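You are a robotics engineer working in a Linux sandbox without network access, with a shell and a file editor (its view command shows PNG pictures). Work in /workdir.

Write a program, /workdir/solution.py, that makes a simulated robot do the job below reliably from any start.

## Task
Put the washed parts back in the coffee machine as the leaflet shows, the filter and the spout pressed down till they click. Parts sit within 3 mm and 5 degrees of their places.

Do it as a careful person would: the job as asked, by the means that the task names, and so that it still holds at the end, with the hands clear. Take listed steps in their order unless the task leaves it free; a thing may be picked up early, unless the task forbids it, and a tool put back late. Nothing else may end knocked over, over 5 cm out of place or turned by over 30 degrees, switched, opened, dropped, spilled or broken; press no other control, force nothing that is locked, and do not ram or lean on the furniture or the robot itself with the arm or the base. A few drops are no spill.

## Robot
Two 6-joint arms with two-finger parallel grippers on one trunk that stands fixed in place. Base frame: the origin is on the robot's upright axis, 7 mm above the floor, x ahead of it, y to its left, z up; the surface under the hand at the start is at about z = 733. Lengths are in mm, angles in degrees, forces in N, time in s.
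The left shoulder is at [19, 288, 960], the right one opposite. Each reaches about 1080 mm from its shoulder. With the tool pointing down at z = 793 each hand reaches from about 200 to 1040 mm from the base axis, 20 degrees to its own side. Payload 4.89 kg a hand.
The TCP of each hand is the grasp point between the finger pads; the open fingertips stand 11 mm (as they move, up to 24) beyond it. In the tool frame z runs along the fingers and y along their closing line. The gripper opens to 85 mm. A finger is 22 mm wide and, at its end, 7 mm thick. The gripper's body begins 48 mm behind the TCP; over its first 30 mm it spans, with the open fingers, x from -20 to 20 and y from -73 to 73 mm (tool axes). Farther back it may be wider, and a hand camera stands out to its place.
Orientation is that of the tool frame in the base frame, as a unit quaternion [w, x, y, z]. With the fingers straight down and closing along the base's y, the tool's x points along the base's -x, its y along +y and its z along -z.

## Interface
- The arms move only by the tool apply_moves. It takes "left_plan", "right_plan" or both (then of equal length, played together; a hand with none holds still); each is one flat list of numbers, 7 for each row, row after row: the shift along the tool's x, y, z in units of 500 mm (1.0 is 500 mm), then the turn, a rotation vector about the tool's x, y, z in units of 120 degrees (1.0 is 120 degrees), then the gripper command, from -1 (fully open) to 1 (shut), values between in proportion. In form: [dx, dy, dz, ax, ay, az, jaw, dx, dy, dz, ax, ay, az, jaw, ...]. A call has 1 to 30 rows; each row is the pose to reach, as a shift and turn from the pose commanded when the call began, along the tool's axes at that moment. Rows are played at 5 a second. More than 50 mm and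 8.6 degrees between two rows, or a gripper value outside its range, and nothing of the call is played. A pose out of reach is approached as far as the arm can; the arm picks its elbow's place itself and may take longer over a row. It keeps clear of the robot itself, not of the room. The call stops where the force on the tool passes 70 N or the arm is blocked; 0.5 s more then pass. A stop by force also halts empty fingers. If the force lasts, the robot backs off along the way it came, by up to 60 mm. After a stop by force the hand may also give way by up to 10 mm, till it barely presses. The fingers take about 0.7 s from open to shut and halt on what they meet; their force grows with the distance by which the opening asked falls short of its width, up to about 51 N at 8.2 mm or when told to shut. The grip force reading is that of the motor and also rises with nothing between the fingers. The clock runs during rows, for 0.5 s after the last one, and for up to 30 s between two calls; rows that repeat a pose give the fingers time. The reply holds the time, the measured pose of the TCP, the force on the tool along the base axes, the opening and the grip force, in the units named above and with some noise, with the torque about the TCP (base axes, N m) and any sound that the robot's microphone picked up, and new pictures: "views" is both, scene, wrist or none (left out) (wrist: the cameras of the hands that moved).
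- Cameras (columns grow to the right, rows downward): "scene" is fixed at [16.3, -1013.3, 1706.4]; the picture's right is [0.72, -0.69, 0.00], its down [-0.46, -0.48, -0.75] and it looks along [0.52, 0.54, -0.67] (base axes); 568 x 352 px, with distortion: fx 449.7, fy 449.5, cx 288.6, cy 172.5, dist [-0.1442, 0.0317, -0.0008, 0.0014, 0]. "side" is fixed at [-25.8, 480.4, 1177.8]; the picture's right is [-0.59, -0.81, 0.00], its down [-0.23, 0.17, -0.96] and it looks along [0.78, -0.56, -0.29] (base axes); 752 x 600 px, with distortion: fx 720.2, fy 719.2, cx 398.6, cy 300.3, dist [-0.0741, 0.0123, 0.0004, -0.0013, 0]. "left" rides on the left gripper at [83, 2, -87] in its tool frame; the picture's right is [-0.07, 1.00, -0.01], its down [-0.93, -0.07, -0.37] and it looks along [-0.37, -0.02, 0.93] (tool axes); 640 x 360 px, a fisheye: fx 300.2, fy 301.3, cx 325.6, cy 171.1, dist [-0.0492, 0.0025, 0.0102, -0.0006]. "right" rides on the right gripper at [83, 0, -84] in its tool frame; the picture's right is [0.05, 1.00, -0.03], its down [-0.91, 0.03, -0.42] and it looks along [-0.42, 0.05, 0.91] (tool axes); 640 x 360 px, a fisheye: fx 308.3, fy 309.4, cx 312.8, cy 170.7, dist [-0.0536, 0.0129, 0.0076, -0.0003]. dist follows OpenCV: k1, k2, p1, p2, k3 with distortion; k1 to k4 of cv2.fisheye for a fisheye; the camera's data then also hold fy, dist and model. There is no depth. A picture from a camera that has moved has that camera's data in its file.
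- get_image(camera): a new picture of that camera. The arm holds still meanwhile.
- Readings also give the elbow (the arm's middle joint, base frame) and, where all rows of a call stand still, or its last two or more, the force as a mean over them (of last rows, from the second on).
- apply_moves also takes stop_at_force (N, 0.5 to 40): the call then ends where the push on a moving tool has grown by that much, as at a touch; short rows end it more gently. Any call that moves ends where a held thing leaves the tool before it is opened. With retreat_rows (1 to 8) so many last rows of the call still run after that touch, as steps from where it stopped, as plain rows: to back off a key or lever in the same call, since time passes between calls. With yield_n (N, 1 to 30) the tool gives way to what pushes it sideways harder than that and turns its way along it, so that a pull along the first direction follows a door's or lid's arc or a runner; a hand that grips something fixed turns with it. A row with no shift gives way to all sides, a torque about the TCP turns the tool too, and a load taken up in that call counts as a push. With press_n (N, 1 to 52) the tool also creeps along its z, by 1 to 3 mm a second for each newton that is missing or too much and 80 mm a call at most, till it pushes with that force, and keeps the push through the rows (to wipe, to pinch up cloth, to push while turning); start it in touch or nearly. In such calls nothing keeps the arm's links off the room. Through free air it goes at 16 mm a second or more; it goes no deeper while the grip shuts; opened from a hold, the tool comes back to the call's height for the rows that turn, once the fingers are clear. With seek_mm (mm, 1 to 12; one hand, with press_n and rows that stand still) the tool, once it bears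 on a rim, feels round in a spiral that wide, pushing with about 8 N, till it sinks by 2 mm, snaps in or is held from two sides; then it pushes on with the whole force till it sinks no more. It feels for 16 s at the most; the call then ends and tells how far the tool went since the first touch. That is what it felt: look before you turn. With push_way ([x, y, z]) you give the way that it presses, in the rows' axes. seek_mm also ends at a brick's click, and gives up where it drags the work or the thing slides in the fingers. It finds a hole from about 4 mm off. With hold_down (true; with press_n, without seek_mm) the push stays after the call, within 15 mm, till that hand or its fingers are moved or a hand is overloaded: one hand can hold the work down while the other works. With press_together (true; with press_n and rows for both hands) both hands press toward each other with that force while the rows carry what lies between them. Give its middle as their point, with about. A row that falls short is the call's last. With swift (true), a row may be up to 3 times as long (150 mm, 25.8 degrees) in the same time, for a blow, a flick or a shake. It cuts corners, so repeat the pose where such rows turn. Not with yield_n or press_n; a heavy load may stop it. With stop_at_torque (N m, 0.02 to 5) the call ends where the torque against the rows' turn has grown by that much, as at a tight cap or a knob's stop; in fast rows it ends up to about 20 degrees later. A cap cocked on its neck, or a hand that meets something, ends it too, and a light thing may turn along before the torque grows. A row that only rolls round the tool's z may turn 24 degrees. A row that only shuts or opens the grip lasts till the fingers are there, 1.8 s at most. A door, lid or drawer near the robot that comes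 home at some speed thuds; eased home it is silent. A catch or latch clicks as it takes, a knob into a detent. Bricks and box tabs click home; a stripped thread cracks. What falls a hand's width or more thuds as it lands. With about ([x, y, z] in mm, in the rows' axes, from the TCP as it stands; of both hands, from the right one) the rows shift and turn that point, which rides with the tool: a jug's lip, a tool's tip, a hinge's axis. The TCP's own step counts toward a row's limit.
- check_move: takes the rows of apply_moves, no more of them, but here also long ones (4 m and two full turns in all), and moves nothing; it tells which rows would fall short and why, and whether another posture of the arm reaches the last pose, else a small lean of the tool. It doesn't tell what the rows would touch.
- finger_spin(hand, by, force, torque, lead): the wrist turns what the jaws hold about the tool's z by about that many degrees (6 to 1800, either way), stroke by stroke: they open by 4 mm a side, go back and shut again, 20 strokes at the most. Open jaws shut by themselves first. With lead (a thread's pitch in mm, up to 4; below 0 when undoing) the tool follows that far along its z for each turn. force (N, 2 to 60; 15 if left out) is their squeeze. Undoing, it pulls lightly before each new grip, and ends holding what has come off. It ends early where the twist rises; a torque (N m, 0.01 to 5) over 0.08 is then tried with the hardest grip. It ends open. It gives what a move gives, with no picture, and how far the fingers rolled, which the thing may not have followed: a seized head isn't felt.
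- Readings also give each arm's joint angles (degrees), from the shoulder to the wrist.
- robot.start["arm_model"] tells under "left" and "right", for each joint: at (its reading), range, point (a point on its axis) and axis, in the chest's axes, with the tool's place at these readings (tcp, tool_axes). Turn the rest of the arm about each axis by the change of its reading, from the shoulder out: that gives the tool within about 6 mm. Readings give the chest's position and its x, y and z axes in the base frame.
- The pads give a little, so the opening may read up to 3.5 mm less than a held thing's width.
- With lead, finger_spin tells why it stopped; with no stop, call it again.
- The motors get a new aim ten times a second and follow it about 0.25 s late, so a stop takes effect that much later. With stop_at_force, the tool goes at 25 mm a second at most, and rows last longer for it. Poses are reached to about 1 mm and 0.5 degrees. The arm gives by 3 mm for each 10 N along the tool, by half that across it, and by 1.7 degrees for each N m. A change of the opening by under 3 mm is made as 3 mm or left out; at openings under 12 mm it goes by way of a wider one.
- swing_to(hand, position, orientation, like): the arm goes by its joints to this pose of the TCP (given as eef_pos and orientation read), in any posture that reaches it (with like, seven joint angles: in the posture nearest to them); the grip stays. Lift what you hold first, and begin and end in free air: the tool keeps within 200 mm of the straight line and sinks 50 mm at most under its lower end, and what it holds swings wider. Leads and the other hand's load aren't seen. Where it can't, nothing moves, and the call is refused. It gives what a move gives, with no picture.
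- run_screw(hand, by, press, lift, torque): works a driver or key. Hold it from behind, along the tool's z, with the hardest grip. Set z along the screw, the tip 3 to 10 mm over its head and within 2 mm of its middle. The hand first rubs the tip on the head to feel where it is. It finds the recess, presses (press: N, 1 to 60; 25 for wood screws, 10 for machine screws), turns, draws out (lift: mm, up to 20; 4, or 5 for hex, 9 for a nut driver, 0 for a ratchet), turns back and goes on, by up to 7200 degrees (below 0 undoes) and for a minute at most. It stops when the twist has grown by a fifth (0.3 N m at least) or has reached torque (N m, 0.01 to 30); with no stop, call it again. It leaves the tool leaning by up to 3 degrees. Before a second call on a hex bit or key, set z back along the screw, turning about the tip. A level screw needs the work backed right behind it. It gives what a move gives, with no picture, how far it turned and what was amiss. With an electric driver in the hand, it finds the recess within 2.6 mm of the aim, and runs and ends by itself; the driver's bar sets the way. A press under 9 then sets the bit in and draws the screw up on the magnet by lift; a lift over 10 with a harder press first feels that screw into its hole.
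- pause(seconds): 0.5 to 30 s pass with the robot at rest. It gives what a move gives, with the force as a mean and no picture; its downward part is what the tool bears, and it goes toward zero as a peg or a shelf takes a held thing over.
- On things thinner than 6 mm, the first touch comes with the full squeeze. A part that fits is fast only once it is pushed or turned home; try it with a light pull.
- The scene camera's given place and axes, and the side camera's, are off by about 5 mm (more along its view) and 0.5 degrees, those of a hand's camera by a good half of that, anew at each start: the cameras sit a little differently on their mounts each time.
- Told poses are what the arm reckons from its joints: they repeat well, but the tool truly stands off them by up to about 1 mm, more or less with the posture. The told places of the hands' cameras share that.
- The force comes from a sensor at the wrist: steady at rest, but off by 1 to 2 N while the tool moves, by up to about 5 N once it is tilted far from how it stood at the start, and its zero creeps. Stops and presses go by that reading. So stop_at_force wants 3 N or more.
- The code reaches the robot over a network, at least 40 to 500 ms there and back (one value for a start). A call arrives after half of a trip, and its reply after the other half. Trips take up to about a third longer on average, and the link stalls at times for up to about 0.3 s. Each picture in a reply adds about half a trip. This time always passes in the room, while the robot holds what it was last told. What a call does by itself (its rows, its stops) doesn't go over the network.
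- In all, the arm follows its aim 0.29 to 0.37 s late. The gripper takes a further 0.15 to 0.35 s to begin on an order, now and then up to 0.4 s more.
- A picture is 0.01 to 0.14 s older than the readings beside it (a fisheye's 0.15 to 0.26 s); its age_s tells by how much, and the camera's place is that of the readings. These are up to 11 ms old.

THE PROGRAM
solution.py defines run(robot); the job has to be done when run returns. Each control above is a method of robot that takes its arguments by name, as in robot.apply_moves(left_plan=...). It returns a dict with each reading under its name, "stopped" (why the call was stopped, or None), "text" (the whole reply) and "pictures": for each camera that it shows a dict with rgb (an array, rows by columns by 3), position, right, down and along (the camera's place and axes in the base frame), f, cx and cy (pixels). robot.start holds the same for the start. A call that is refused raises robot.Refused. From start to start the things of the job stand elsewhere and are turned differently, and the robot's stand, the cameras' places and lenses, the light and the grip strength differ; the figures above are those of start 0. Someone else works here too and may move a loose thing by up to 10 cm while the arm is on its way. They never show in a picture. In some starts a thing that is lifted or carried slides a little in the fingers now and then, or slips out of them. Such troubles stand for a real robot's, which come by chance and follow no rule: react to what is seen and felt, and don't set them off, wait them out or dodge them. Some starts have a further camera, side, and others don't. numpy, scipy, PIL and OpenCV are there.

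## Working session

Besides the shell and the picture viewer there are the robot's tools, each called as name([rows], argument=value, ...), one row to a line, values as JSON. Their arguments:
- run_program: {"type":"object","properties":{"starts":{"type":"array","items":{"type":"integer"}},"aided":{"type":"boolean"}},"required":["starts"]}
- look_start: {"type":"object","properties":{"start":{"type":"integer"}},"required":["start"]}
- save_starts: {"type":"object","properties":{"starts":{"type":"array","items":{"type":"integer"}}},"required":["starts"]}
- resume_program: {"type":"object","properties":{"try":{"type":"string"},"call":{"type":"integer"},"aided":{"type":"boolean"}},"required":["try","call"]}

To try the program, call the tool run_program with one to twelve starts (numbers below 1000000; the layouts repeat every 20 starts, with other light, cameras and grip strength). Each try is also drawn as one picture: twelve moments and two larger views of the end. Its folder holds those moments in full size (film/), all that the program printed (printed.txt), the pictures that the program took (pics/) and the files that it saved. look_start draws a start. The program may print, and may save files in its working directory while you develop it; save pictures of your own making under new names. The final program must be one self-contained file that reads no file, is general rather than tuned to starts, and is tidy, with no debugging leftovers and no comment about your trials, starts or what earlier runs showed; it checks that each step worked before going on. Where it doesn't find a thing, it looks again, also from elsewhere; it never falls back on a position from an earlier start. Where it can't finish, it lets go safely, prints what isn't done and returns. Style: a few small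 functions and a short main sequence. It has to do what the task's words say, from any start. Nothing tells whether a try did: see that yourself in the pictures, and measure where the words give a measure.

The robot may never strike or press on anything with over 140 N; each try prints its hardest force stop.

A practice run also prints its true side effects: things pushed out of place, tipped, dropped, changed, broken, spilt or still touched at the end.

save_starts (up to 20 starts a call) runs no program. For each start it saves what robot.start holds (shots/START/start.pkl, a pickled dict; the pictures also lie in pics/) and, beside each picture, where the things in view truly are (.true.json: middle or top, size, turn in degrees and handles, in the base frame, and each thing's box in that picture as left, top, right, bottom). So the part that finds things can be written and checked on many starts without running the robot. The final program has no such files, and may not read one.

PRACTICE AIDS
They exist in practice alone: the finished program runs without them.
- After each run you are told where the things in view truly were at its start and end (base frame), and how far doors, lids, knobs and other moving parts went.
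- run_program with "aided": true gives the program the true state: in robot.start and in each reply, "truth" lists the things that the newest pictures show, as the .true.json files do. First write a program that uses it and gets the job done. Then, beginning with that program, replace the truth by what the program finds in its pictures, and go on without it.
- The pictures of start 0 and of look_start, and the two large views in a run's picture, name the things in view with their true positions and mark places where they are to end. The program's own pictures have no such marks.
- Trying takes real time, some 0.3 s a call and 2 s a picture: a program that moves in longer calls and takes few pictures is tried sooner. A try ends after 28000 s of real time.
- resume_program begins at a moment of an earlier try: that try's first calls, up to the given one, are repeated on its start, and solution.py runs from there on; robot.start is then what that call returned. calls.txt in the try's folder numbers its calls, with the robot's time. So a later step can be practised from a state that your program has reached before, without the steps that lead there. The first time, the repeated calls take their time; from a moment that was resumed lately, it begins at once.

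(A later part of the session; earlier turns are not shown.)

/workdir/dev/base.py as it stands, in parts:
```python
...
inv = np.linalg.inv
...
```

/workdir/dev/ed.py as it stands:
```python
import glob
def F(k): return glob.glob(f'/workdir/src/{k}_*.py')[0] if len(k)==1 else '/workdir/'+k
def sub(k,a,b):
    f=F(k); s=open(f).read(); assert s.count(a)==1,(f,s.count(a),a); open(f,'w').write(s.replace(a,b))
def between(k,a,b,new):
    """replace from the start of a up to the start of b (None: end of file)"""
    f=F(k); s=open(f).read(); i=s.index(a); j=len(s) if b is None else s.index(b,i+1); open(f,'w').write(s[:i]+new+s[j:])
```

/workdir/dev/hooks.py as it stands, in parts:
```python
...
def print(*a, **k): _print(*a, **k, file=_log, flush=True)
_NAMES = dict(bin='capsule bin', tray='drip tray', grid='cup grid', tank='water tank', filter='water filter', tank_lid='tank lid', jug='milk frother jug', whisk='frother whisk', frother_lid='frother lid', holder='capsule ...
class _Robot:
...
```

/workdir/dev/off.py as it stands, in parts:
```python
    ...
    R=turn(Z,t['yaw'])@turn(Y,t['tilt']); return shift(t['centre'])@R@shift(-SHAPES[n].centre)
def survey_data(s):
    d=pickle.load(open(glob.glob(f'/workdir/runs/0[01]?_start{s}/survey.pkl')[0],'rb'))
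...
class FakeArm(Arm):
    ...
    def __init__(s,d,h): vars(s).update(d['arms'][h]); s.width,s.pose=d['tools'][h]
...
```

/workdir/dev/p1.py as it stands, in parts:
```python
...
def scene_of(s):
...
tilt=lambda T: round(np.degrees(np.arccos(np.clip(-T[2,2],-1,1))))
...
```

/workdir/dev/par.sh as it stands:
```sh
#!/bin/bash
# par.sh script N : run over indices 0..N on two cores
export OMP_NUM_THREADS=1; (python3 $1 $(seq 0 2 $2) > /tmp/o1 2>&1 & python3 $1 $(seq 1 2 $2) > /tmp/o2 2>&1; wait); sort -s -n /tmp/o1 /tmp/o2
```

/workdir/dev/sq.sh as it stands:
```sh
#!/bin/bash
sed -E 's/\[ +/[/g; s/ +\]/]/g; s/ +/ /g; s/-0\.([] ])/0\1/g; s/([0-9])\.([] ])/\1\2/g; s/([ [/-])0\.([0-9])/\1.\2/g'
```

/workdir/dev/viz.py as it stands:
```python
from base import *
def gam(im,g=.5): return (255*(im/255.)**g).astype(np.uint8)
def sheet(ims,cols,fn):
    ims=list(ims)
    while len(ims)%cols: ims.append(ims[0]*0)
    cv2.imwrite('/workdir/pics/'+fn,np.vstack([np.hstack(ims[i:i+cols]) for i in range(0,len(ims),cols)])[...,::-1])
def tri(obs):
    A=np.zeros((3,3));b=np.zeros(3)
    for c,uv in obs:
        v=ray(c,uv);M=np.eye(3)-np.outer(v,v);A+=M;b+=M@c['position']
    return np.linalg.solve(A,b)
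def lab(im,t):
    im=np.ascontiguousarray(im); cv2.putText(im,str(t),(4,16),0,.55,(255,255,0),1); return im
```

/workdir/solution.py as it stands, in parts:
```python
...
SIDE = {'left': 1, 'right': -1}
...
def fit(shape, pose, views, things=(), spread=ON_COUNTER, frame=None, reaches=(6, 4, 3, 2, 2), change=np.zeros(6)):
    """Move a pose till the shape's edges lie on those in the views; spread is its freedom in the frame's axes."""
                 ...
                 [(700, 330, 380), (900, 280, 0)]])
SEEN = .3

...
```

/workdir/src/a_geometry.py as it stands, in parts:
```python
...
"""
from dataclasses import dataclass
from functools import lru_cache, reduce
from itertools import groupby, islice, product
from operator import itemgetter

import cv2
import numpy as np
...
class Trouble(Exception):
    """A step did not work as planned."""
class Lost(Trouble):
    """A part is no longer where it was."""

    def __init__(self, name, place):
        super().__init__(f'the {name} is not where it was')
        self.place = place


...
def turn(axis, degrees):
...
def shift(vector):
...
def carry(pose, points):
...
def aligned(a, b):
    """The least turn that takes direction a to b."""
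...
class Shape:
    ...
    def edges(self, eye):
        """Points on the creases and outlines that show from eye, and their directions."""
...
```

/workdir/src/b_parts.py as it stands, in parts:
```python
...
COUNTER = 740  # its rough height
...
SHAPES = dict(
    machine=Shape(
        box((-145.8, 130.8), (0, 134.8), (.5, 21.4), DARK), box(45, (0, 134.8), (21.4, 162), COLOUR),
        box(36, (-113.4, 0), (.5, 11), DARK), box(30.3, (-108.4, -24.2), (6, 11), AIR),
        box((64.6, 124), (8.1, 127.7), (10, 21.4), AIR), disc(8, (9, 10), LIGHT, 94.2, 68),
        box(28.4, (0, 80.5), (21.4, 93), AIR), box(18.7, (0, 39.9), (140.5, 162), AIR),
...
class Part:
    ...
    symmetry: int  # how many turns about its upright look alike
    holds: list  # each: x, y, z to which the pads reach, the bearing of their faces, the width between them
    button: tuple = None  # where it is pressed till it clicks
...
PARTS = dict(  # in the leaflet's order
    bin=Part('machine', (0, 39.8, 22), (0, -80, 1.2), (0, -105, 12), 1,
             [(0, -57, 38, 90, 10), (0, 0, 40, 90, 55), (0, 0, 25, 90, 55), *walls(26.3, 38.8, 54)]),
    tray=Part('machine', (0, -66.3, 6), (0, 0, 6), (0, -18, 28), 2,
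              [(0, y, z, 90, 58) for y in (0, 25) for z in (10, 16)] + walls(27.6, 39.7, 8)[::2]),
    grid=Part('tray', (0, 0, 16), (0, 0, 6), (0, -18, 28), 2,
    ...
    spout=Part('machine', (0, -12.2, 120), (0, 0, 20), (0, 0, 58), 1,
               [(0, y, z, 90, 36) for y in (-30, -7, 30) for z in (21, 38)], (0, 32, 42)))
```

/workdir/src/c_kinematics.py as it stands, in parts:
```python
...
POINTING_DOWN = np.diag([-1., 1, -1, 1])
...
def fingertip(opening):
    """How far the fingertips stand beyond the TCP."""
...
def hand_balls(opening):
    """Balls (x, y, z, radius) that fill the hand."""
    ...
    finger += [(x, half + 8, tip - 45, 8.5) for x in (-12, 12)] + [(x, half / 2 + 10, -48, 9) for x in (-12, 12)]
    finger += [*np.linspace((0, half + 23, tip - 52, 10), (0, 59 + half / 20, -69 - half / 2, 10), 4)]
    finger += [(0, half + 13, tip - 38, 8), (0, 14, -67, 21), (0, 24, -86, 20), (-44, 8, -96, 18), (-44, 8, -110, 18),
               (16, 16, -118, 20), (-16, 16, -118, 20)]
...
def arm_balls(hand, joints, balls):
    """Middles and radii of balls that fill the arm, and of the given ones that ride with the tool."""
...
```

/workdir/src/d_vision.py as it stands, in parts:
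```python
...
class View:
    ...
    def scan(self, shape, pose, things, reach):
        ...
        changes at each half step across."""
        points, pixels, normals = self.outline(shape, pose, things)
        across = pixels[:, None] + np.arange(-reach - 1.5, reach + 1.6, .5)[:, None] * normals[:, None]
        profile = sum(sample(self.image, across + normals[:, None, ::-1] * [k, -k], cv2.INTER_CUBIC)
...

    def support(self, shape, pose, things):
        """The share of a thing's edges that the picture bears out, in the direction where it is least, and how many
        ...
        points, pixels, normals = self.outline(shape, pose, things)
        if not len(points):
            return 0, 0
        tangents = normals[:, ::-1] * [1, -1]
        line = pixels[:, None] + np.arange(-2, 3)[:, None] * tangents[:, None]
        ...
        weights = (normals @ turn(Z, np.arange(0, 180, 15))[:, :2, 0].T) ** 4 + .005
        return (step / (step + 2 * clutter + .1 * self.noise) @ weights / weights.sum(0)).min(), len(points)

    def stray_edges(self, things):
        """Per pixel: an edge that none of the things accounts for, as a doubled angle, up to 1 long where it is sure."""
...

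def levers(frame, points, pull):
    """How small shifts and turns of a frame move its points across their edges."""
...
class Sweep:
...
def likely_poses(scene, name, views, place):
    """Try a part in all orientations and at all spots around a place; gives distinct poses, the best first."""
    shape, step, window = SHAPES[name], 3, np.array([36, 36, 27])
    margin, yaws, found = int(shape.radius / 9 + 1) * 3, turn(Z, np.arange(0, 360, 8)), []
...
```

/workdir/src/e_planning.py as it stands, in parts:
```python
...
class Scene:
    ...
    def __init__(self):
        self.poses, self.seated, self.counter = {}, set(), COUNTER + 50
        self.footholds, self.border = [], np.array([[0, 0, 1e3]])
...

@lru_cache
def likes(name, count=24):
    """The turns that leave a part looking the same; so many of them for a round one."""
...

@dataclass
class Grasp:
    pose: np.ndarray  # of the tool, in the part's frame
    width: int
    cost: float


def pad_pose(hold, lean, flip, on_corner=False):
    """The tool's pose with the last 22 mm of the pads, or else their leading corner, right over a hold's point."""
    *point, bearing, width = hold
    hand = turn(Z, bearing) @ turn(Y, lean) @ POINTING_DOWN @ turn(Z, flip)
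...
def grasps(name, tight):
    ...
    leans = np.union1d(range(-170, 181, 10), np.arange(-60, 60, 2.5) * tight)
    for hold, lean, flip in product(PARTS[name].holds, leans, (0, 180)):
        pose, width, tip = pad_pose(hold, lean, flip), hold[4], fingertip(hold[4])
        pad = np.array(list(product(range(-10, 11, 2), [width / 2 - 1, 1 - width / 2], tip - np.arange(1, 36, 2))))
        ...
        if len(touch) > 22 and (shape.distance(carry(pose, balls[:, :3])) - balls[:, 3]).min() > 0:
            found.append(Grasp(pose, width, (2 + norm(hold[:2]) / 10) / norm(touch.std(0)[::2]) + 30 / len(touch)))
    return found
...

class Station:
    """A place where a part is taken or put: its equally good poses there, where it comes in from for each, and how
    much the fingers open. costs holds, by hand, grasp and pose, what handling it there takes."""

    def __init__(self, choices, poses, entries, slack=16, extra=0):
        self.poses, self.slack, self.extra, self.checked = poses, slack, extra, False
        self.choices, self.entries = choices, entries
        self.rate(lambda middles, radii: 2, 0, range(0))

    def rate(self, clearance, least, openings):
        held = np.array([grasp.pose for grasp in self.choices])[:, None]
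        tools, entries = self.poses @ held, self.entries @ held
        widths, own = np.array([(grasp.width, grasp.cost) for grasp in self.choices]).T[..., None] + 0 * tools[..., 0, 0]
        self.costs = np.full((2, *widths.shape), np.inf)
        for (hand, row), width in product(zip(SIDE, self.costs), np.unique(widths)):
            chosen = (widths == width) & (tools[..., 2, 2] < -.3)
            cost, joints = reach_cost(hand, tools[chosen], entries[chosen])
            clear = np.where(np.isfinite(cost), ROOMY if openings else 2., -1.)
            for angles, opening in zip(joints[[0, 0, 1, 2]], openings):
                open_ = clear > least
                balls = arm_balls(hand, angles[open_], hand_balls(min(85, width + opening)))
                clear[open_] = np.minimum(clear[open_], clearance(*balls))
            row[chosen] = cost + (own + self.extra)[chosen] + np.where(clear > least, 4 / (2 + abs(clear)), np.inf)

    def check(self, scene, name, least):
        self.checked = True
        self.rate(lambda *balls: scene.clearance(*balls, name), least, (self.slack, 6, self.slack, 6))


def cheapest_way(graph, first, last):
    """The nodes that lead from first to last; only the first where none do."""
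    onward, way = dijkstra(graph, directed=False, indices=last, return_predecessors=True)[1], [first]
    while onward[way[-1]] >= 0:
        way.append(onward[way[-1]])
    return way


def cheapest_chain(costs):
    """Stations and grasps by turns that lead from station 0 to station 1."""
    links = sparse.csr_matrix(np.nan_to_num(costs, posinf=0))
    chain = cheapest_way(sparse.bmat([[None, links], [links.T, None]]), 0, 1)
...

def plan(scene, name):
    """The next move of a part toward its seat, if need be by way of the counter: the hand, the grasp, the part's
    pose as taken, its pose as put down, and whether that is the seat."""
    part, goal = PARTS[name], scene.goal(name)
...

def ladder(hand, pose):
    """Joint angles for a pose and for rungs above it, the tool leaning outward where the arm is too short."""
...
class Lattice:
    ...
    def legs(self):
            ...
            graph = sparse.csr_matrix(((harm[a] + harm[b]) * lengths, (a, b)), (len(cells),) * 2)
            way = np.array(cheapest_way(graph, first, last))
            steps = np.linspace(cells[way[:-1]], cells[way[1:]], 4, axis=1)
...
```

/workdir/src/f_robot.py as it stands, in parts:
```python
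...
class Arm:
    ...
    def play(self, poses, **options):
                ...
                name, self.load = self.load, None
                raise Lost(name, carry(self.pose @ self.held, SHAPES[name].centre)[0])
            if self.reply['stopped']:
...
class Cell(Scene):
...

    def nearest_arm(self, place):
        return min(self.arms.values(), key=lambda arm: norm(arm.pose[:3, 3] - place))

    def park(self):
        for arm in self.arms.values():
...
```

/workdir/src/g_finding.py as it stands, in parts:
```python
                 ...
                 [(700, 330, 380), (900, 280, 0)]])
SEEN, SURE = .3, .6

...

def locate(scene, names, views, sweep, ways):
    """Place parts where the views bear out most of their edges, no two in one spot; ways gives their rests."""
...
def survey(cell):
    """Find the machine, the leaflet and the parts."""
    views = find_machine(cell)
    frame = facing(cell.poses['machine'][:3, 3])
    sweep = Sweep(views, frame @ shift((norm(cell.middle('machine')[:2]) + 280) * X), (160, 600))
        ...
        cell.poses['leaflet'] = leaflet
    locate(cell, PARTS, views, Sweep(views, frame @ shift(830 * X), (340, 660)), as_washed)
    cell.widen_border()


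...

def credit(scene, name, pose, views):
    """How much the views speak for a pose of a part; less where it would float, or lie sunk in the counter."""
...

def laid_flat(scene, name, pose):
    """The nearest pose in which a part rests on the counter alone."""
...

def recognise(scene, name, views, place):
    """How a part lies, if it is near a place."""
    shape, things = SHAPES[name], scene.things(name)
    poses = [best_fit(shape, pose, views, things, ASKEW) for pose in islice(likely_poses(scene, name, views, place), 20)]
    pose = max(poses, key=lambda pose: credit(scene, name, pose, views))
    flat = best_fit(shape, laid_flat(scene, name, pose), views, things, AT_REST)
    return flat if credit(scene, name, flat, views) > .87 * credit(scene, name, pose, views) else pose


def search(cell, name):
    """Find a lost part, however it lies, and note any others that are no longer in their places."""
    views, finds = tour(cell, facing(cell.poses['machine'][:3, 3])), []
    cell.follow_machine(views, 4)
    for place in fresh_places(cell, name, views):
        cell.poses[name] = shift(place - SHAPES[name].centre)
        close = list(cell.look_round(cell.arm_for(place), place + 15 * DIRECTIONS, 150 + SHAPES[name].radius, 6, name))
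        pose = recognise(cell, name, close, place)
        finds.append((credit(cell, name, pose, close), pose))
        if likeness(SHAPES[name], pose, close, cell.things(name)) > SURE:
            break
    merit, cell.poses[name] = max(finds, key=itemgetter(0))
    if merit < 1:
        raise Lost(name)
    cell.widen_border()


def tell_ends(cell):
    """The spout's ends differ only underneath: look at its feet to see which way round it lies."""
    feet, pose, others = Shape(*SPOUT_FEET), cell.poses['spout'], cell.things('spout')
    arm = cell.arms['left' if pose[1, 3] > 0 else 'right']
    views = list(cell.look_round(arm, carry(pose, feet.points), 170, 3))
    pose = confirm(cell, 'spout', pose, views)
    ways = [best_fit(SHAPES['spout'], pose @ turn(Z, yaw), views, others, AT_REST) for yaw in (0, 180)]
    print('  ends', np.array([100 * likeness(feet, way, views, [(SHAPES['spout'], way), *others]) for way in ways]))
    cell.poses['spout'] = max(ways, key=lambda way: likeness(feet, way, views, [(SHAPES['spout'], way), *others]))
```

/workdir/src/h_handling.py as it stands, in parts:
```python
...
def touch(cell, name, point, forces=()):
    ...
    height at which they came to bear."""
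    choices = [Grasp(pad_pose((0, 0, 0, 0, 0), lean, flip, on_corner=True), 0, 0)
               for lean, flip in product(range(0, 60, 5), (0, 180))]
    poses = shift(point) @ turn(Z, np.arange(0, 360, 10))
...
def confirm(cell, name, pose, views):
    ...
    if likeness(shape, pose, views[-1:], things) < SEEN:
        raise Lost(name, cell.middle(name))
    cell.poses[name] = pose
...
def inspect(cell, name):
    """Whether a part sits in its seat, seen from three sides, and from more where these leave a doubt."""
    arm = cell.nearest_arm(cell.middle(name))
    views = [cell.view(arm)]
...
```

```bash
cat /tmp/bash_jobs.1000/7c3b69827656/std{out,err} | sed 's/frother_lid/flid/g; s/tank_lid/tlid/g; s/ 0\./ ./g' | cut -c1-130; cat /workdir/dev/p1.py
```

```text
0 filter [0] err 3.6 90/86 C 10.4 L .65 | whisk -3.1 .18 | holder -4.7 .16 14+4s
1 tlid [0 1] err .2 0/0 C 14.5 L .73 | holder -3.4 .17 14+12s
2 whisk [0 1] err .8 25/24 C .9 L .34 | tlid 4.2 .50 | filter -0.0 .22 13+3s
3 flid [0] err .4 0/0 C 15.6 L .81 | filter -1.6 .24 12+4s
4 holder [0] err .7 146/145 C 9.1 L .67 | flid -2.5 .28 13+18s
5 spout [0] err .4 90/90 C 15.5 L .71 | grid -3.7 .21 13+20s
6 filter [0] err .7 86/86 C 12.9 L .74 | spout -2.2 .23 
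7 tlid [] err .7 0/0 C 13.4 L .78 | whisk -1.6 .21 | holder -2.8 .18 
8 flid [0] err .7 24/24 C 11.9 L .69 | holder -2.5 .19 | tlid -2.8 .17 
9 holder [] err 1.0 90/87 C 8.1 L .59 | tlid -0.9 .26 | filter -1.5 .23 
11 filter [0] err .7 90/90 C 14.0 L .78 | flid -3.3 .19 | grid -3.1 .24 
12 tlid [0] err .5 180/180 C 16.8 L .73 | grid -1.0 .27 | spout -2.6 .22 
13 whisk [0] err .5 100/99 C 3.1 L .41 | spout -5.8 .13 
14 flid [2] err .2 0/0 C 11.0 L .66 | whisk -0.5 .24 | holder -2.4 .10 
16 spout [0] err .5 90/90 C 12.4 L .63 | tlid -2.1 .22 | filter -2.6 .18 
17 filter [0] err 1.2 90/90 C 12.0 L .70 | flid -0.9 .27 
18 tlid [0 1] err 1.0 0/0 C 13.3 L .73 | flid -2.1 .23 | grid 3.6 .43 
19 whisk [0] err 1.9 97/99 C 2.9 L .40 | grid -5.9 .14 | spout -4.6 .17 
20 flid [0 1] err .6 0/0 C 11.7 L .69 | spout -5.3 .16 
21 holder [0] err .8 91/90 C 10.2 L .64 | whisk -2.7 .17 
23 filter [0] err 1.0 90/90 C 12.5 L .71 | tlid 2.2 .35 
24 tlid [0 1] err 1.2 0/0 C 16.1 L .81 | flid .1 .34 
25 whisk [0] err 1.1 100/99 C 3.7 L .44 | flid -2.2 .21 | grid -7.0 .14 
26 flid [0 1] err 1.5 0/0 C 16.0 L .83 | grid -2.4 .23 | spout -3.4 .20 
27 holder [0 1] err 1.1 90/90 C 7.9 L .55 
28 spout [0] err 1.0 180/180 C 13.4 L .68 | whisk -1.0 .25 | holder -0.8 .26 
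29 filter [0] err 1.1 90/90 C 11.9 L .69 | holder -2.4 .21 | tlid -1.1 .26 
30 tlid [0 1] err 1.2 1/0 C 13.6 L .78 
31 whisk [1 3] err .9 22/24 C 1.7 L .41 | filter .3 .31 | flid 8.3 .59 
32 flid [0 1] err 1.0 30/30 C 14.2 L .77 | grid -6.1 .16 
33 holder [1 3] err .6 0/0 C 14.5 L .72 | grid .0 .00 | spout -4.2 .16 
34 spout [0 1] err 1.0 90/90 C 10.7 L .59 
35 jug [0 1] err .4 0/0 C 21.0 L .79 | whisk 1.0 .36 | holder -0.4 .26 
36 tank [1] err 1.1 22/22 C 13.5 L .51 | holder -2.7 .21 | tlid 1.2 .33 
37 tray [] err 17.3 0/0 C -1.0 L .27 | tlid -3.8 .18 | filter -2.3 .15 
38 jug [0] err .3 90/90 C 17.3 L .73 | filter -0.9 .26 
39 tank [] err 1.3 14/13 C 9.1 L .44 | flid -2.4 .23 | grid -2.0 .24 
40 grid [0] err 1.5 0/0 C 21.7 L .75 | spout -2.0 .24 
from off import *
import os,off
def scene_of(s):
    d=pickle.load(open(glob.glob(f'/workdir/runs/0[01]?_start{s}/survey.pkl')[0],'rb')); M,err=pickle.load(open(f'/workdir/dev/cal_{s}.pkl','rb'))
    sc=Scene(); sc.poses={n:true_pose(n,d['truth'][NAMES[n]]) for n in PARTS}; sc.counter=M[2,3]; sc.poses['machine']=M
    for n in PARTS: sc.poses[n][2,3]+=sc.counter-carry(sc.poses[n],SHAPES[n].points)[:,2].min()
    L=d['truth']['coffee machine leaflet']; sc.poses['leaflet']=shift(L['centre'])@turn(Z,L['yaw'])@turn(X,-30)@shift([0,-15,-160])
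    sc.widen_border()
    return sc
tilt=lambda T: round(np.degrees(np.arccos(np.clip(-T[2,2],-1,1))))
def plot(sc,n,loads):
    im=np.full((300,520,3),255,np.uint8); F=inv(facing(sc.poses['machine'][:3,3])); px=lambda p:np.int32(np.c_[260-carry(F,p)[:,1]*.45,(1130-carry(F,p)[:,0])*.45])
    for S,T in sc.things():
        for p in px(carry(T,S.points)): cv2.circle(im,p,0,(0,0,0),-1)
    for T in loads:
        P=carry(T,SHAPES[n].points); h=P[:,2].min()-sc.counter
        cv2.polylines(im,[cv2.convexHull(px(P))],True,(0,200,0) if h<22 else (255,160,0) if h<60 else (255,0,0))
    return lab(im,n)
if __name__=='__main__':
  for s in map(int,sys.argv[1:]):
    sc=scene_of(s); t0=time.time(); out=[]; at=dict(PARKED); ims=[]
    for n in PARTS:
        o=n[:6]+':'
        try:
            for k in range(4):
                h,g,a,b,last=plan(sc,n); o+='*'*plan.tight+f'{h[0].upper()}{g.width}/{tilt(a@g.pose)}'+(f'>{tilt(b@g.pose)}' if tilt(a@g.pose)!=tilt(b@g.pose) else '')
                route(sc,h,at[h],a@g.pose@BACK_OFF,hand_balls(min(85,g.width+16)))
                P=carry(inv(g.pose),SHAPES[n].points[::3]); del sc.poses[n]
                legs=low_route(sc,h,LIFT@a@g.pose,(shift(sc.goal(n)[:3,:3]@PARTS[n].entry) if last else LIFT)@b@g.pose,np.vstack([hand_balls(g.width),np.c_[P,0*P[:,0]]]),carry(inv(g.pose),SHAPES[n].centre)[0])
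                T=np.vstack(legs); H=carry(T,P)[...,2].min(1)-sc.counter
                o+=('!high' if len(legs[0])>1 else '')+'(%d)'%H.max(); ims.append(plot(sc,n,T[::3]@inv(g.pose)))
                at=dict(PARKED); at[h]=b@g.pose@BACK_OFF; sc.poses[n]=b
                if last: break
        except Trouble as e: o+='!!'+str(e)[:8]; sc.poses[n]=sc.goal(n); at=dict(PARKED)
        if '*' in o or '!' in o or os.environ.get('ALL'): out.append(o)
    print(s,*out,round(time.time()-t0),flush=True); sheet(ims,3,'a.png')
import resource; print(resource.getrusage(0).ru_maxrss//1000,"MB") if __name__=="__main__" else 0
```

```bash
cd /workdir/dev && python3 - <<'E'
from ed import *
# --- vision: leave out edges that known things explain
between('d','    def stray_edges(','def levers','''    def unexplained(self, things):
        """Per pixel: 0 near an edge of one of the things, else 1."""
        mask = np.ones(self.image.shape[:2], np.float32)
        for thing in things:
            for pixel in self.outline(*thing, [other for other in things if other is not thing])[1]:
                cv2.circle(mask, pixel.round().astype(int).tolist(), 4, 0, -1)
        return mask

    def stray_edges(self, things):
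        """Per pixel: an edge that none of the things accounts for, as a doubled angle, up to 1 long where it is sure."""
        energy = cv2.GaussianBlur(edge_energy(self.image), None, 1)
        return energy[..., 1:] * (self.unexplained(things) / (energy[..., 0] + .5 * self.noise + 2))[..., None]


''')
sub('d','def support(self, shape, pose, things):','def support(self, shape, pose, things, mask=None):')
sub('d','''        if not len(points):
            return 0, 0
''','''        if mask is not None:
            pixels, normals = np.array([pixels, normals])[:, sample(mask, pixels[None])[0] > .5]
        if not len(pixels):
            return 0, 0
''')
sub('d','''        points, pixels, normals = self.outline(shape, pose, things)
        if mask''','''        _, pixels, normals = self.outline(shape, pose, things)
        if mask''')
sub('d','.min(), len(points)','.min(), len(pixels)')
sub('d','[36, 36, 27]','[42, 42, 27]')
between('g','def credit(','def laid_flat','')
between('g','def recognise(','def tell_ends','''def recognise(scene, name, views, place):
    """How much the views speak for a part lying near a place, and its pose."""
    shape, things = SHAPES[name], scene.things(name)
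    masks = [view.unexplained(things) for view in views]

    def credit(pose):
        shares, counts = np.transpose([view.support(shape, pose, things, mask) for view, mask in zip(views, masks)])
        points = carry(pose, shape.points)
        afloat = min(points[:, 2].min() - scene.counter, scene.gaps(points, 0, things).clip(0).min())
        return (shares - .27 - .05 * max(0, abs(afloat) - 1.5)) @ counts / np.sqrt(counts.sum() + 10)

    guesses = islice(likely_poses(scene, name, views, place), 20)
    best = max((best_fit(shape, pose, views, things, ASKEW) for pose in guesses), key=credit)
    flat = best_fit(shape, laid_flat(scene, name, best), views, things, AT_REST)
    return credit(best), flat if credit(flat) > .88 * credit(best) else best


def search(cell, name):
    """Find a lost part, however it lies."""
    views, finds = tour(cell, facing(cell.poses['machine'][:3, 3])), []
    cell.follow_machine(views, 4)
    for place in fresh_places(cell, name, views):
        cell.poses[name] = shift(place - SHAPES[name].centre)
        close = list(cell.look_round(cell.arm_for(place), place + 15 * DIRECTIONS, 150 + SHAPES[name].radius, 6, name))
        finds.append(recognise(cell, name, close, place))
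        credit, cell.poses[name] = max(finds, key=itemgetter(0))
        if credit > SHAPES[name].radius / 6:
            break
    if credit < 1:
        raise Trouble(f'the {name} was not found')
    cell.lost.discard(name)
    cell.widen_border()


''')
sub('g','SEEN, SURE = .3, .6','SEEN = .3')
sub('g',"""    arm = cell.arms['left' if pose[1, 3] > 0 else 'right']
    views = list(cell.look_round(arm, ""","""    views = list(cell.look_round(cell.arm_for(pose[:3, 3]), """)
sub('g',"""    views = find_machine(cell)
""","""    views = cell.first_views = find_machine(cell)
""")
between('g','def locate(','def survey','''def locate_parts(scene, views, sweep):
    """Place the parts where the views bear out most of their edges, no two in one spot."""
    finds, things = [], scene.things()
    for name, part in PARTS.items():
        shape = SHAPES[name]
        for rest in rests(name)[:2 if name == 'filter' else 1]:
            yaws = np.arange(0, 360 / (part.symmetry or 60) if rest[2, 2] > .99 else 360, 6)
            for pose in sweep.candidates(shape, rest, yaws, 7):
                middle = carry(pose, shape.centre)
                near = sorted(views, key=lambda v: (not v.unhidden(middle, things)[0], norm(v.eye - middle)))[:8]
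                pose = fit(shape, pose, near, things, reaches=(4, 3, 2))
                score = likeness(shape, pose, near, things)
                if score > SEEN:
                    finds.append(((score - .25) * len(shape.edges(inv(rest)[:3] @ [300, 400, 900, 1])[0]), name, pose))
    for _, name, pose in sorted(finds, key=itemgetter(0), reverse=True):
        if name not in scene.poses and not scene.overlaps(name, pose):
            scene.poses[name] = pose


''')
sub('g','''    locate(cell, PARTS, views, Sweep(views, frame @ shift(830 * X), (340, 660)), as_washed)
    cell.widen_border()
''','''    locate_parts(cell, views, Sweep(views, frame @ shift(830 * X), (340, 660)))
    cell.widen_border()
    cell.lost = PARTS.keys() - cell.poses.keys()
    cell.poses.update(dict.fromkeys(cell.lost, cell.poses['machine']))
''')
sub('a','''    def __init__(self, name, place):
        super().__init__(f'the {name} is not where it was')
        self.place = place''','''    def __init__(self, name, last_pose):
        super().__init__(f'the {name} is not where it was')
        self.last_pose = last_pose''')
sub('f','Lost(name, carry(self.pose @ self.held, SHAPES[name].centre)[0])','Lost(name, self.pose @ self.held)')
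s=open(F('h')).read().replace('Lost(name, cell.middle(name))','Lost(name, cell.poses[name])'); open(F('h'),'w').write(s)
between('f','    def nearest_arm','    def park','''    def arm_for(self, place):
        return min(self.arms.values(), key=lambda arm: norm(arm.pose[:3, 3] - place))

''')
sub('h','cell.nearest_arm','cell.arm_for')
sub('e','self.poses, self.seated, self.counter = {}, set(), COUNTER + 50','self.poses, self.seated, self.lost, self.counter = {}, set(), set(), COUNTER + 50\n        self.tries = Counter()')
sub('a','from dataclasses','from collections import Counter\nfrom dataclasses')
sub('c','''    finger += [*np.linspace((0, half + 23, tip - 52, 10), (0, 59 + half / 20, -69 - half / 2, 10), 4)]
''','''    for x in (-4, 4):
        finger += [*np.linspace((x, half + 23, tip - 52, 10), (x, 59 + half / 20, -69 - half / 2, 10), 4)]
''')
E
export OMP_NUM_THREADS=1; cat > z1.py <<'E'
from off import *
for n in PARTS:
    print(n,len(grasps(n,False)),[tuple(r[2,:3].round(1)+0) for r in rests(n,5)],'+',[tuple(r[2,:3].round(1)+0) for r in rests(n,0) if all(norm(r-q)>.1 for q in rests(n,5))])
E
python3 z1.py | sed 's/np.float64//g; s/[() ]*(\(-\?[0-9.]*\))/\1/g; s/\.0//g'
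```

```text
bin 242 [0,0,1),1,0,0),-1,0,0),0,0,-1),0,0.8,0.6),0,-1,0)] + [-0.4,0.9,0.4),0.4,0.9,0.4),0,1,0)]
tray 290 [0,0,1),0,0,-1),1,0,0),0,-1,0)] + []
grid 128 [0,0,1),0,0,-1)] + [1,0,0),0,1,0)]
tank 134 [0,0,1),-1,0,0),0,-1,0),0,0,-1)] + []
filter 166 [0,0,1),0,0,-1)] + [-0.7,-0.7,0)]
tank_lid 112 [0,0,1),0,0,-1)] + [-1,0,0),0,1,0)]
jug 676 [0,0,1),0.4,-0.9,0),0.4,0.9,0),0,0,-1),1,0,0)] + [-1,0.2,0),-1,-0.2,0),0.6,0,0.8),0.6,-0.4,0.7),0.6,0.4,0.7)]
whisk 138 [0,0,1),0,0,-1)] + [-0.5,0.9,-0.2)]
frother_lid 60 [0,0,1),0,0,-1)] + [0.6,0,-0.8),0.1,-1,0)]
holder 290 [0,0,1),0,-1,0),1,0,0),-1,0,0),0,1,0),0,0.6,-0.8)] + []
spout 212 [0,0,1),0,0,-1),-1,0,0),1,0,0),0,-0.9,0.5),0,-1,0),0,1,0),0,0.9,0.3)] + []
```

```bash
cd /workdir/dev && python3 - <<'E'
from ed import *
sub('e','self.poses, self.seated, self.lost, self.counter = {}, set(), set(), COUNTER + 50\n        self.tries = Counter()','self.poses, self.seated, self.tries, self.counter = {}, set(), Counter(), COUNTER + 50')
sub('g','''    cell.lost = PARTS.keys() - cell.poses.keys()
    cell.poses.update(dict.fromkeys(cell.lost, cell.poses['machine']))
''','')
sub('g','''def search(cell, name):
    """Find a lost part, however it lies."""
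''','''def search(cell, name, last_pose):
    """Find a lost part, however it lies."""
    cell.poses[name] = last_pose
''')
sub('g','''        raise Trouble(f'the {name} was not found')
    cell.lost.discard(name)
''','''        raise Lost(name, last_pose)
''')
between('f','    def arm_for','    def park','''    def arm_for(self, place):
        return self.arms['left' if place[1] > 0 else 'right']

''')
sub('h','arm = cell.arm_for(cell.middle(name))','arm = max(cell.arms.values(), key=lambda arm: norm(arm.pose - PARKED[arm.hand]))')
# --- planner
sub('e','''    width: int
    cost: float
''','''    hold: Hold
    cost: float

    @property
    def width(self):
        return self.hold.width
''')
sub('b','''@dataclass
class Part:''','''class Hold(NamedTuple):
    """A point of a part to which the pads reach, the bearing and the slant of their faces, and the width between."""
    x: float
    y: float
    z: float
    bearing: float
    width: int
    slant: float = 0


@dataclass
class Part:''')
sub('a','from operator import itemgetter\n','from operator import itemgetter\nfrom typing import NamedTuple\n')
sub('b','    holds: list  # each: x, y, z to which the pads reach, the bearing of their faces, the width between them','    holds: list  # each as in Hold')
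between('e','    *point, bearing, width = hold','@lru_cache\ndef grasps','''    hand = turn(Z, hold.bearing) @ turn(X, hold.slant) @ turn(Y, lean) @ POINTING_DOWN @ turn(Z, flip)
    corner = hand[:3, :3] @ [11 * np.sign(round(hand[2, 0] * (hand[2, 2] - 1e-3), 6)), 0, 11]
    return shift(hold[:3] - corner * (1 if on_corner else Z)) @ hand @ shift((11 - fingertip(hold.width)) * Z)


''')
sub('e','product(PARTS[name].holds, leans, (0, 180))','product(map(Hold._make, PARTS[name].holds), leans, (0, 180))'.replace('map(Hold._make, PARTS[name].holds)','starmap(Hold, PARTS[name].holds)'))
sub('a','islice, product','islice, product, starmap')
sub('e','hold[4], fingertip(hold[4])','hold.width, fingertip(hold.width)')
sub('e','Grasp(pose, width, (2','Grasp(pose, hold, (2')
sub('h','''    choices = [Grasp(pad_pose((0, 0, 0, 0, 0), lean, flip, on_corner=True), 0, 0)
               for lean, flip in product(range(0, 60, 5), (0, 180))]''','''    shut = Hold(0, 0, 0, 0, 0)
    choices = [Grasp(pad_pose(shut, lean, flip, on_corner=True), shut, 0) for lean in range(0, 60, 5) for flip in (0, 180)]''')
between('e','class Station:','def ladder','''class Station:
    """A place where a part is taken or put: its poses there, where it comes in from for each, and how much the fingers
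    open. A pose with an extra cost is one from which the part falls into place. costs holds, by hand, grasp and pose,
    what handling it there takes."""

    def __init__(self, choices, poses, entries, slack=16, cost=0, extra=0):
        self.poses, self.slack, self.cost, self.extra, self.checked = poses, slack, cost, extra, False
        self.choices, self.entries = choices, entries
        self.rate(None, 0, ())

    def rate(self, clearance, least, openings):
        held = np.array([grasp.pose for grasp in self.choices])
        widths, own = np.transpose([(grasp.width, grasp.cost) for grasp in self.choices])
        which, where = np.nonzero(held[:, :3, 2] @ self.poses[:, 2, :3].T < .01)
        self.costs = np.full((2, len(held), len(self.poses)), np.inf, np.float32)
        for hand, row in zip(SIDE, self.costs):
            cost, joints = reach_cost(hand, self.poses[where] @ held[which], self.entries[where] @ held[which])
            clear = np.where(np.isfinite(cost), ROOMY if openings else 2., -1.)
            for (angles, opening), width in product(zip(joints[[0, 0, 1, 2]], openings), np.unique(widths)):
                some = (clear > least) & (widths[which] == width)
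                balls = arm_balls(hand, angles[some], hand_balls(min(85, width + opening)))
                clear[some] = np.minimum(clear[some], clearance(*balls))
            row[which, where] = cost + own[which] + np.where(clear > least, 4 / (2 + abs(clear)), np.inf)
        self.costs += self.cost + self.extra
        self.putting, self.taking = self.costs.min(-1).ravel(), np.where(self.extra, np.inf, self.costs).min(-1).ravel()

    def check(self, scene, name, least):
        self.checked = True
        self.rate(lambda *balls: scene.clearance(*balls, name), least, (self.slack, 6, self.slack, 6))


def cheapest_way(graph, first, last):
    """The nodes that lead from first to last; only the first where none do."""
    onward, way = dijkstra(graph.T, indices=last, return_predecessors=True)[1], [first]
    while onward[way[-1]] >= 0:
        way.append(onward[way[-1]])
    return way


def cheapest_chain(stations, *check):
    """Stations and grasps by turns that lead from the first station to the second; they are checked as needed."""
    while True:
        takes, puts = (sparse.csr_matrix(np.nan_to_num(costs, posinf=0)) for costs in zip(*((s.taking, s.putting) for s in stations)))
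        way = cheapest_way(sparse.bmat([[None, takes], [puts.T, None]]), 0, 1)
        unchecked = [stations[k] for k in way[::2] if not stations[k].checked]
        if not unchecked:
            return [stations[k] for k in way[::2]], [node - len(stations) for node in way[1::2]]
        for station in unchecked:
            station.check(*check)


def ways_down(name, firmness):
    """Ways to leave a part on the counter. Each is a rest, followed by any poses from which it tips over into it."""
    upright, points = rests(name)[0], SHAPES[name].points
    yield from rests(name, firmness)[:, None]
    if np.ptp(points[:, 2]) < 32:
        tipped = np.vstack([turn(X, slope) @ turn(Z, [0] + [90] * bool(PARTS[name].symmetry)) for slope in (40, 60)])
        yield np.array([upright, *shift(-carry(tipped, points).min(1) * Z) @ tipped])


def plan(scene, name):
    """The next move of a part toward its seat, if need be by way of the counter: the hand, the grasp, the part's
    pose as taken, its pose as put down, and whether that is the seat."""
    part, goal, spots = PARTS[name], scene.goal(name), list(scene.free_spots(name))
    for tight in (False, True):
        choices = [replace(grasp, cost=grasp.cost + scene.tries[name, grasp.hold] ** 2 / 3) for grasp in grasps(name, tight)]
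        here, seats, extra = scene.poses[name] @ likes(name), goal @ likes(name, 72 if tight else 24), 0
        entries = shift(goal[:3, :3] @ part.entry) @ seats
        if tight and not part.button:
            extra = np.repeat([0, .5], len(seats))
            seats, entries = np.vstack([seats, shift(part.mouth[2] * .55 * Z) @ seats]), np.vstack([entries] * 2)
        stations = [Station(choices, here, LIFT @ here, 10 if tight else 16), Station(choices, seats, entries, 7, 0, extra)]
        check = scene, name, .5 if tight else 2.5
        for station in stations:
            station.check(*check)
        for way in ways_down(name, 0 if tight else 5) if all(np.isfinite(s.costs).any() for s in stations) else ():
            extra = np.repeat(6 * norm(way[:, 2, :3] - way[0, 2, :3], axis=1), len(likes(name)))
            for (spot, cost), yaw in product(spots, range(0, 360 // (part.symmetry or 12) if abs(way[-1, 2, 2]) > .99 else 360, 30)):
                poses = shift(spot) @ turn(Z, yaw) @ np.vstack(way[:, None] @ likes(name))
                stations.append(Station(choices, poses, LIFT @ poses, 16, cost, extra))
            chain, links = cheapest_chain(stations, *check)
            if links:
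                side, index = divmod(links[0], len(choices))
                taken, put = (station.poses[station.costs[side, index].argmin()] for station in chain[:2])
                scene.tries[name, choices[index].hold] += 1
                return Step(list(SIDE)[side], choices[index], chain[0].slack, taken, put, chain[1] is stations[1])
    raise Trouble(f'no way to take the {name} to its seat')


''')
sub('e','''def plan(scene, name):
    """The next move of a part toward its seat, if need be by way of the counter: the hand, the grasp, the part's
    pose as taken, its pose as put down, and whether that is the seat."""''','''class Step(NamedTuple):
    hand: str
    grasp: Grasp
    slack: int  # how much wider than the part the fingers open
    taken: np.ndarray  # the part's pose as it is taken
    put: np.ndarray  # and as it is put down
    final: bool  # whether that is its seat


def plan(scene, name):
    """The next step of a part toward its seat, if need be by way of the counter."""''')
sub('e','cheapest_way(graph, first, last))','cheapest_way(graph + graph.T, first, last))')
sub('b','''[(0, y, z, 90, 36) for y in (-30, -7, 30) for z in (21, 38)], (0, 32, 42))''','''[(0, y, z, 90, 36) for y in (-30, -7, 30) for z in (21, 38)] + [(x, -3, 31, 0, 22, 90) for x in (-3, 3)],
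               (0, 32, 42))''')
sub('dev/p1.py',"h,g,a,b,last=plan(sc,n); o+='*'*plan.tight+","h,g,sl,a,b,last=plan(sc,n); o+='*'*(sl<16)+")
E
./par.sh p1.py 19
```

```text
Traceback (most recent call last):
  File "/workdir/dev/p1.py", line 26, in <module>
    h,g,sl,a,b,last=plan(sc,n); o+='*'*(sl<16)+f'{h[0].upper()}{g.width}/{tilt(a@g.pose)}'+(f'>{tilt(b@g.pose)}' if tilt(a@g.pose)!=tilt(b@g.pose) else '')
                    ~~~~^^^^^^
  File "<string>", line 840, in plan
NameError: name 'replace' is not defined
Traceback (most recent call last):
  File "/workdir/dev/p1.py", line 26, in <module>
    h,g,sl,a,b,last=plan(sc,n); o+='*'*(sl<16)+f'{h[0].upper()}{g.width}/{tilt(a@g.pose)}'+(f'>{tilt(b@g.pose)}' if tilt(a@g.pose)!=tilt(b@g.pose) else '')
                    ~~~~^^^^^^
  File "<string>", line 840, in plan
NameError: name 'replace' is not defined
```

```bash
cd /workdir/dev && python3 - <<'E'
from ed import *
sub('a','import dataclass','import dataclass, replace')
sub('e',"np.vstack([turn(X, slope) @ turn(Z, [0] + [90] * bool(PARTS[name].symmetry)) for slope in (40, 60)])","np.vstack([turn(axis, [40, 50, 60]) for axis in (X, Y)[:1 + PARTS[name].symmetry]])")
E
./par.sh p1.py 19
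cat > p4.py <<'E'
"""plans from every rest"""
from p1 import *
JOBS=[(n,k) for n in PARTS for k in range(1,len(rests(n)))]
if __name__=='__main__':
 for j in map(int,sys.argv[1:]):
  if j>=len(JOBS): continue
  n,k=JOBS[j]; out=[]; t0=time.time()
  if os.environ.get('ONLY') and n not in os.environ['ONLY'].split(): continue
  if len(rests(n))>6 and min(norm(rests(n)[k]-q) for q in rests(n,5))>.1: continue
  for s in (2,10,13):
    sc=scene_of(s); rng=np.random.default_rng(s+j)
    for m in PARTS:
        if m==n: break
        sc.poses[m]=sc.goal(m)
    while True:
        P=sc.poses['machine']@shift([rng.uniform(-250,250),rng.uniform(-160,130),0])@turn(Z,rng.uniform(0,360))@rests(n)[k]
        if sc.gaps(carry(P,SHAPES[n].points),0,sc.things(n)).min()>10: break
    sc.poses[n]=P; o=''; at=dict(PARKED)
    try:
        for _ in range(7):
            h,g,sl,a,b,last=plan(sc,n); o+='*'*(sl<16)+f'{h[0].upper()}{g.width}/{tilt(a@g.pose)}>{tilt(b@g.pose)}'
            route(sc,h,at[h],a@g.pose@BACK_OFF,hand_balls(min(85,g.width+sl)))
            P=carry(inv(g.pose),SHAPES[n].points[::3]); del sc.poses[n]
            legs=low_route(sc,h,LIFT@a@g.pose,(shift(sc.goal(n)[:3,:3]@PARTS[n].entry) if last else LIFT)@b@g.pose,np.vstack([hand_balls(g.width),np.c_[P,0*P[:,0]]]),carry(inv(g.pose),SHAPES[n].centre)[0])
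            o+='^' if len(legs[0])>1 else ''
            at=dict(PARKED); at[h]=b@g.pose@BACK_OFF
            if last: break
            sc.poses[n]=laid_flat(sc,n,b)
            if .4<b[2,2]<.8 and SHAPES[n].high[2]<32: o+='T'; sc.poses[n]=shift([*b[:2,3],sc.counter])@aligned(b[:3,2],Z)@shift(-b[:3,3])@b
        else: o+='!!LOOP'
    except Trouble as e: o+='!!'+str(e)[:8]
    out.append(o)
  print(j,n,rests(n)[k][2,:3].round(1)+0,*out,'%ds'%(time.time()-t0),flush=True)
E
./par.sh p4.py 50 | ./sq.sh
```

```text
0 20
1 25
2 17
3 22
4 14
5 filter:*R13/18>80(22)R13/0(150) 25
6 31
7 tank:*L3/32>33(55) 21
8 holder:*L38/53(16)R22/10(177) 24
9 17
10 18
11 filter:*L34/45(22)*R13/25(150) 27
12 14
13 15
14 whisk:*R12/25(122) 27
15 29
16 13
17 16
18 16
19 20
298 MB
303 MB
Still running in the background as job /tmp/bash_jobs.1000/ca6ee84a79d8 (pid 7392).
```

```bash
cat /tmp/bash_jobs.1000/ca6ee84a79d8/std{out,err} | tail -n +23 | cut -c1-150
```

```text
0 bin [1 0 0] !!no way t !!no way t !!no way t 1s
1 bin [-1 0 0] R3/40>50L10/10>10 !!no way t R3/30>60^L10/10>10 10s
2 bin [0 0 -1] L55/0>0R55/60>66L55/24>30L10/10>10 L55/60>66L55/34>20R10/10>10 L55/0>0L55/70>56L55/24>30R10/10>10 27s
3 bin [0 .8 .6] L55/24>30L10/10>10 L55/34>20R10/10>10 R55/24>30L10/10>10 10s
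4 bin [0 -1 0] R10/60>30 R10/30>60 L10/60>30 10s
8 tray [0 0 -1] L58/40>50R58/40>50 R58/40>50R58/40>50 L58/40>50L58/50>40 26s
9 tray [1 0 0] !!no way t L3/30>30R3/40>50 R3/40>50 8s
10 tray [0 -1 0] L58/40>50 L58/40>50 L58/10>10L58/50>40 10s
11 grid [0 0 -1] L58/0>0L58/60>60TL58/0>0 R58/0>0R58/60>60TR58/0>0 R58/10>10R58/60>60TR58/0>0 39s
12 grid [1 0 0] !!no way t !!no way t !!no way t 1s
13 grid [0 1 0] L58/60>30 R58/40>50 L58/10>40TR58/0>0 10s
14 tank [-1 0 0] !!no way t *R3/45>45 R3/50>40 8s
15 tank [0 -1 0] L3/40>50 R3/30>60 R3/40>50 10s
16 tank [0 0 -1] !!no way t R58/50>40R58/0>0R3/40>50 R58/50>40R3/40>50 17s
17 filter [-.7 -.7 0] L13/20>70R13/20>20 *L13/53>38R13/20>20 R34/30>60R13/20>20 12s
18 filter [0 0 -1] *L34/50>40R34/30>60R13/20>20 *R13/60>30R34/30>60R13/20>20 *R34/60>30R34/30>60R13/20>20 29s
19 tank_lid [0 0 -1] L58/0>0R58/60>60TR58/10>10 R58/60>60TR58/10>10 R58/0>0R58/60>60TR58/10>10 18s
20 tank_lid [-1 0 0] !!no way t !!no way t !!no way t 0s
21 tank_lid [0 1 0] L58/60>30 R58/50>40 L58/10>40TR58/10>10 8s
22 jug [.4 -.9 0] R5/71>20 R70/5>5R5/71>20 R70/30>60L70/10>10 11s
23 jug [.4 .9 0] L70/54>40L70/10>10 L70/11>11R70/30>60L70/10>10 R70/30>60L70/20>20 12s
24 jug [0 0 -1] R70/40>50L5/83>20 L70/40>50L5/71>20 R70/40>50R5/71>20 13s
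30 jug [1 0 0] R70/44>32L5/83>20 L70/50>40L70/10>10 R5/70>20 10s
31 whisk [-.5 .9 -.2] !!no way t !!no way t !!no way t 10s
32 whisk [0 0 -1] !!no way t !!no way t !!no way t 156s
33 frother_lid [0 0 -1] R72/70>50TL22/10>10 R72/70>52TL22/10>10 R72/70>50TL22/10>10 15s
34 frother_lid [.6 0 -.8] L72/43>50^TL22/10>10 R72/34>50TL22/10>10 L72/24>62TL22/10>10 12s
35 frother_lid [.1 -1 0] L22/50>40 R22/41>50 R22/42>42TL22/10>10 10s
36 holder [0 -1 0] R38/40>50R22/30>30 R38/50>40R22/20>20 L38/0>0L38/50>40R22/30>30 16s
37 holder [1 0 0] L38/50>40L22/30>30 L38/0>0L38/40>50R22/20>20 R38/30>60R22/20>20 16s
38 holder [-1 0 0] L38/0>0L6/40>50 R38/50>40R22/20>20 R38/0>0L6/40>50 39s
39 holder [0 1 0] R38/40>50R22/30>30 L38/0>0L38/40>50R22/20>20 L38/40>50R22/30>30 23s
40 holder [0 .6 -.8] R38/51>50L6/40>50L22/30>30 R38/44>60R6/40>50R22/20>20 L38/58>40L6/40>50R22/20>20 38s
41 spout [0 0 -1] L36/40>77L36/33>30 R36/60>57R36/33>30 R36/30>87R36/33>30 88s
42 spout [-1 0 0] L22/30>64L36/33>30 L22/40>55R36/33>30 L22/50>47L36/33>30 69s
43 spout [1 0 0] L22/50>47R36/33>30 L22/0>0L22/50>47R36/33>30 L22/40>55R36/33>30 112s
44 spout [0 -.9 .5] R36/33>30 R36/23>40 L36/23>40 4s
45 spout [0 -1 0] L36/40>50 !!no way t L36/40>50 7s
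46 spout [0 1 0] L36/40>50L36/0>0 R36/40>50R36/0>0 L36/30>60R36/10>10 7s
47 spout [0 .9 .3] L36/31>40R36/0>0 R36/21>50R36/0>0 R36/31>40R36/0>0 9s
```

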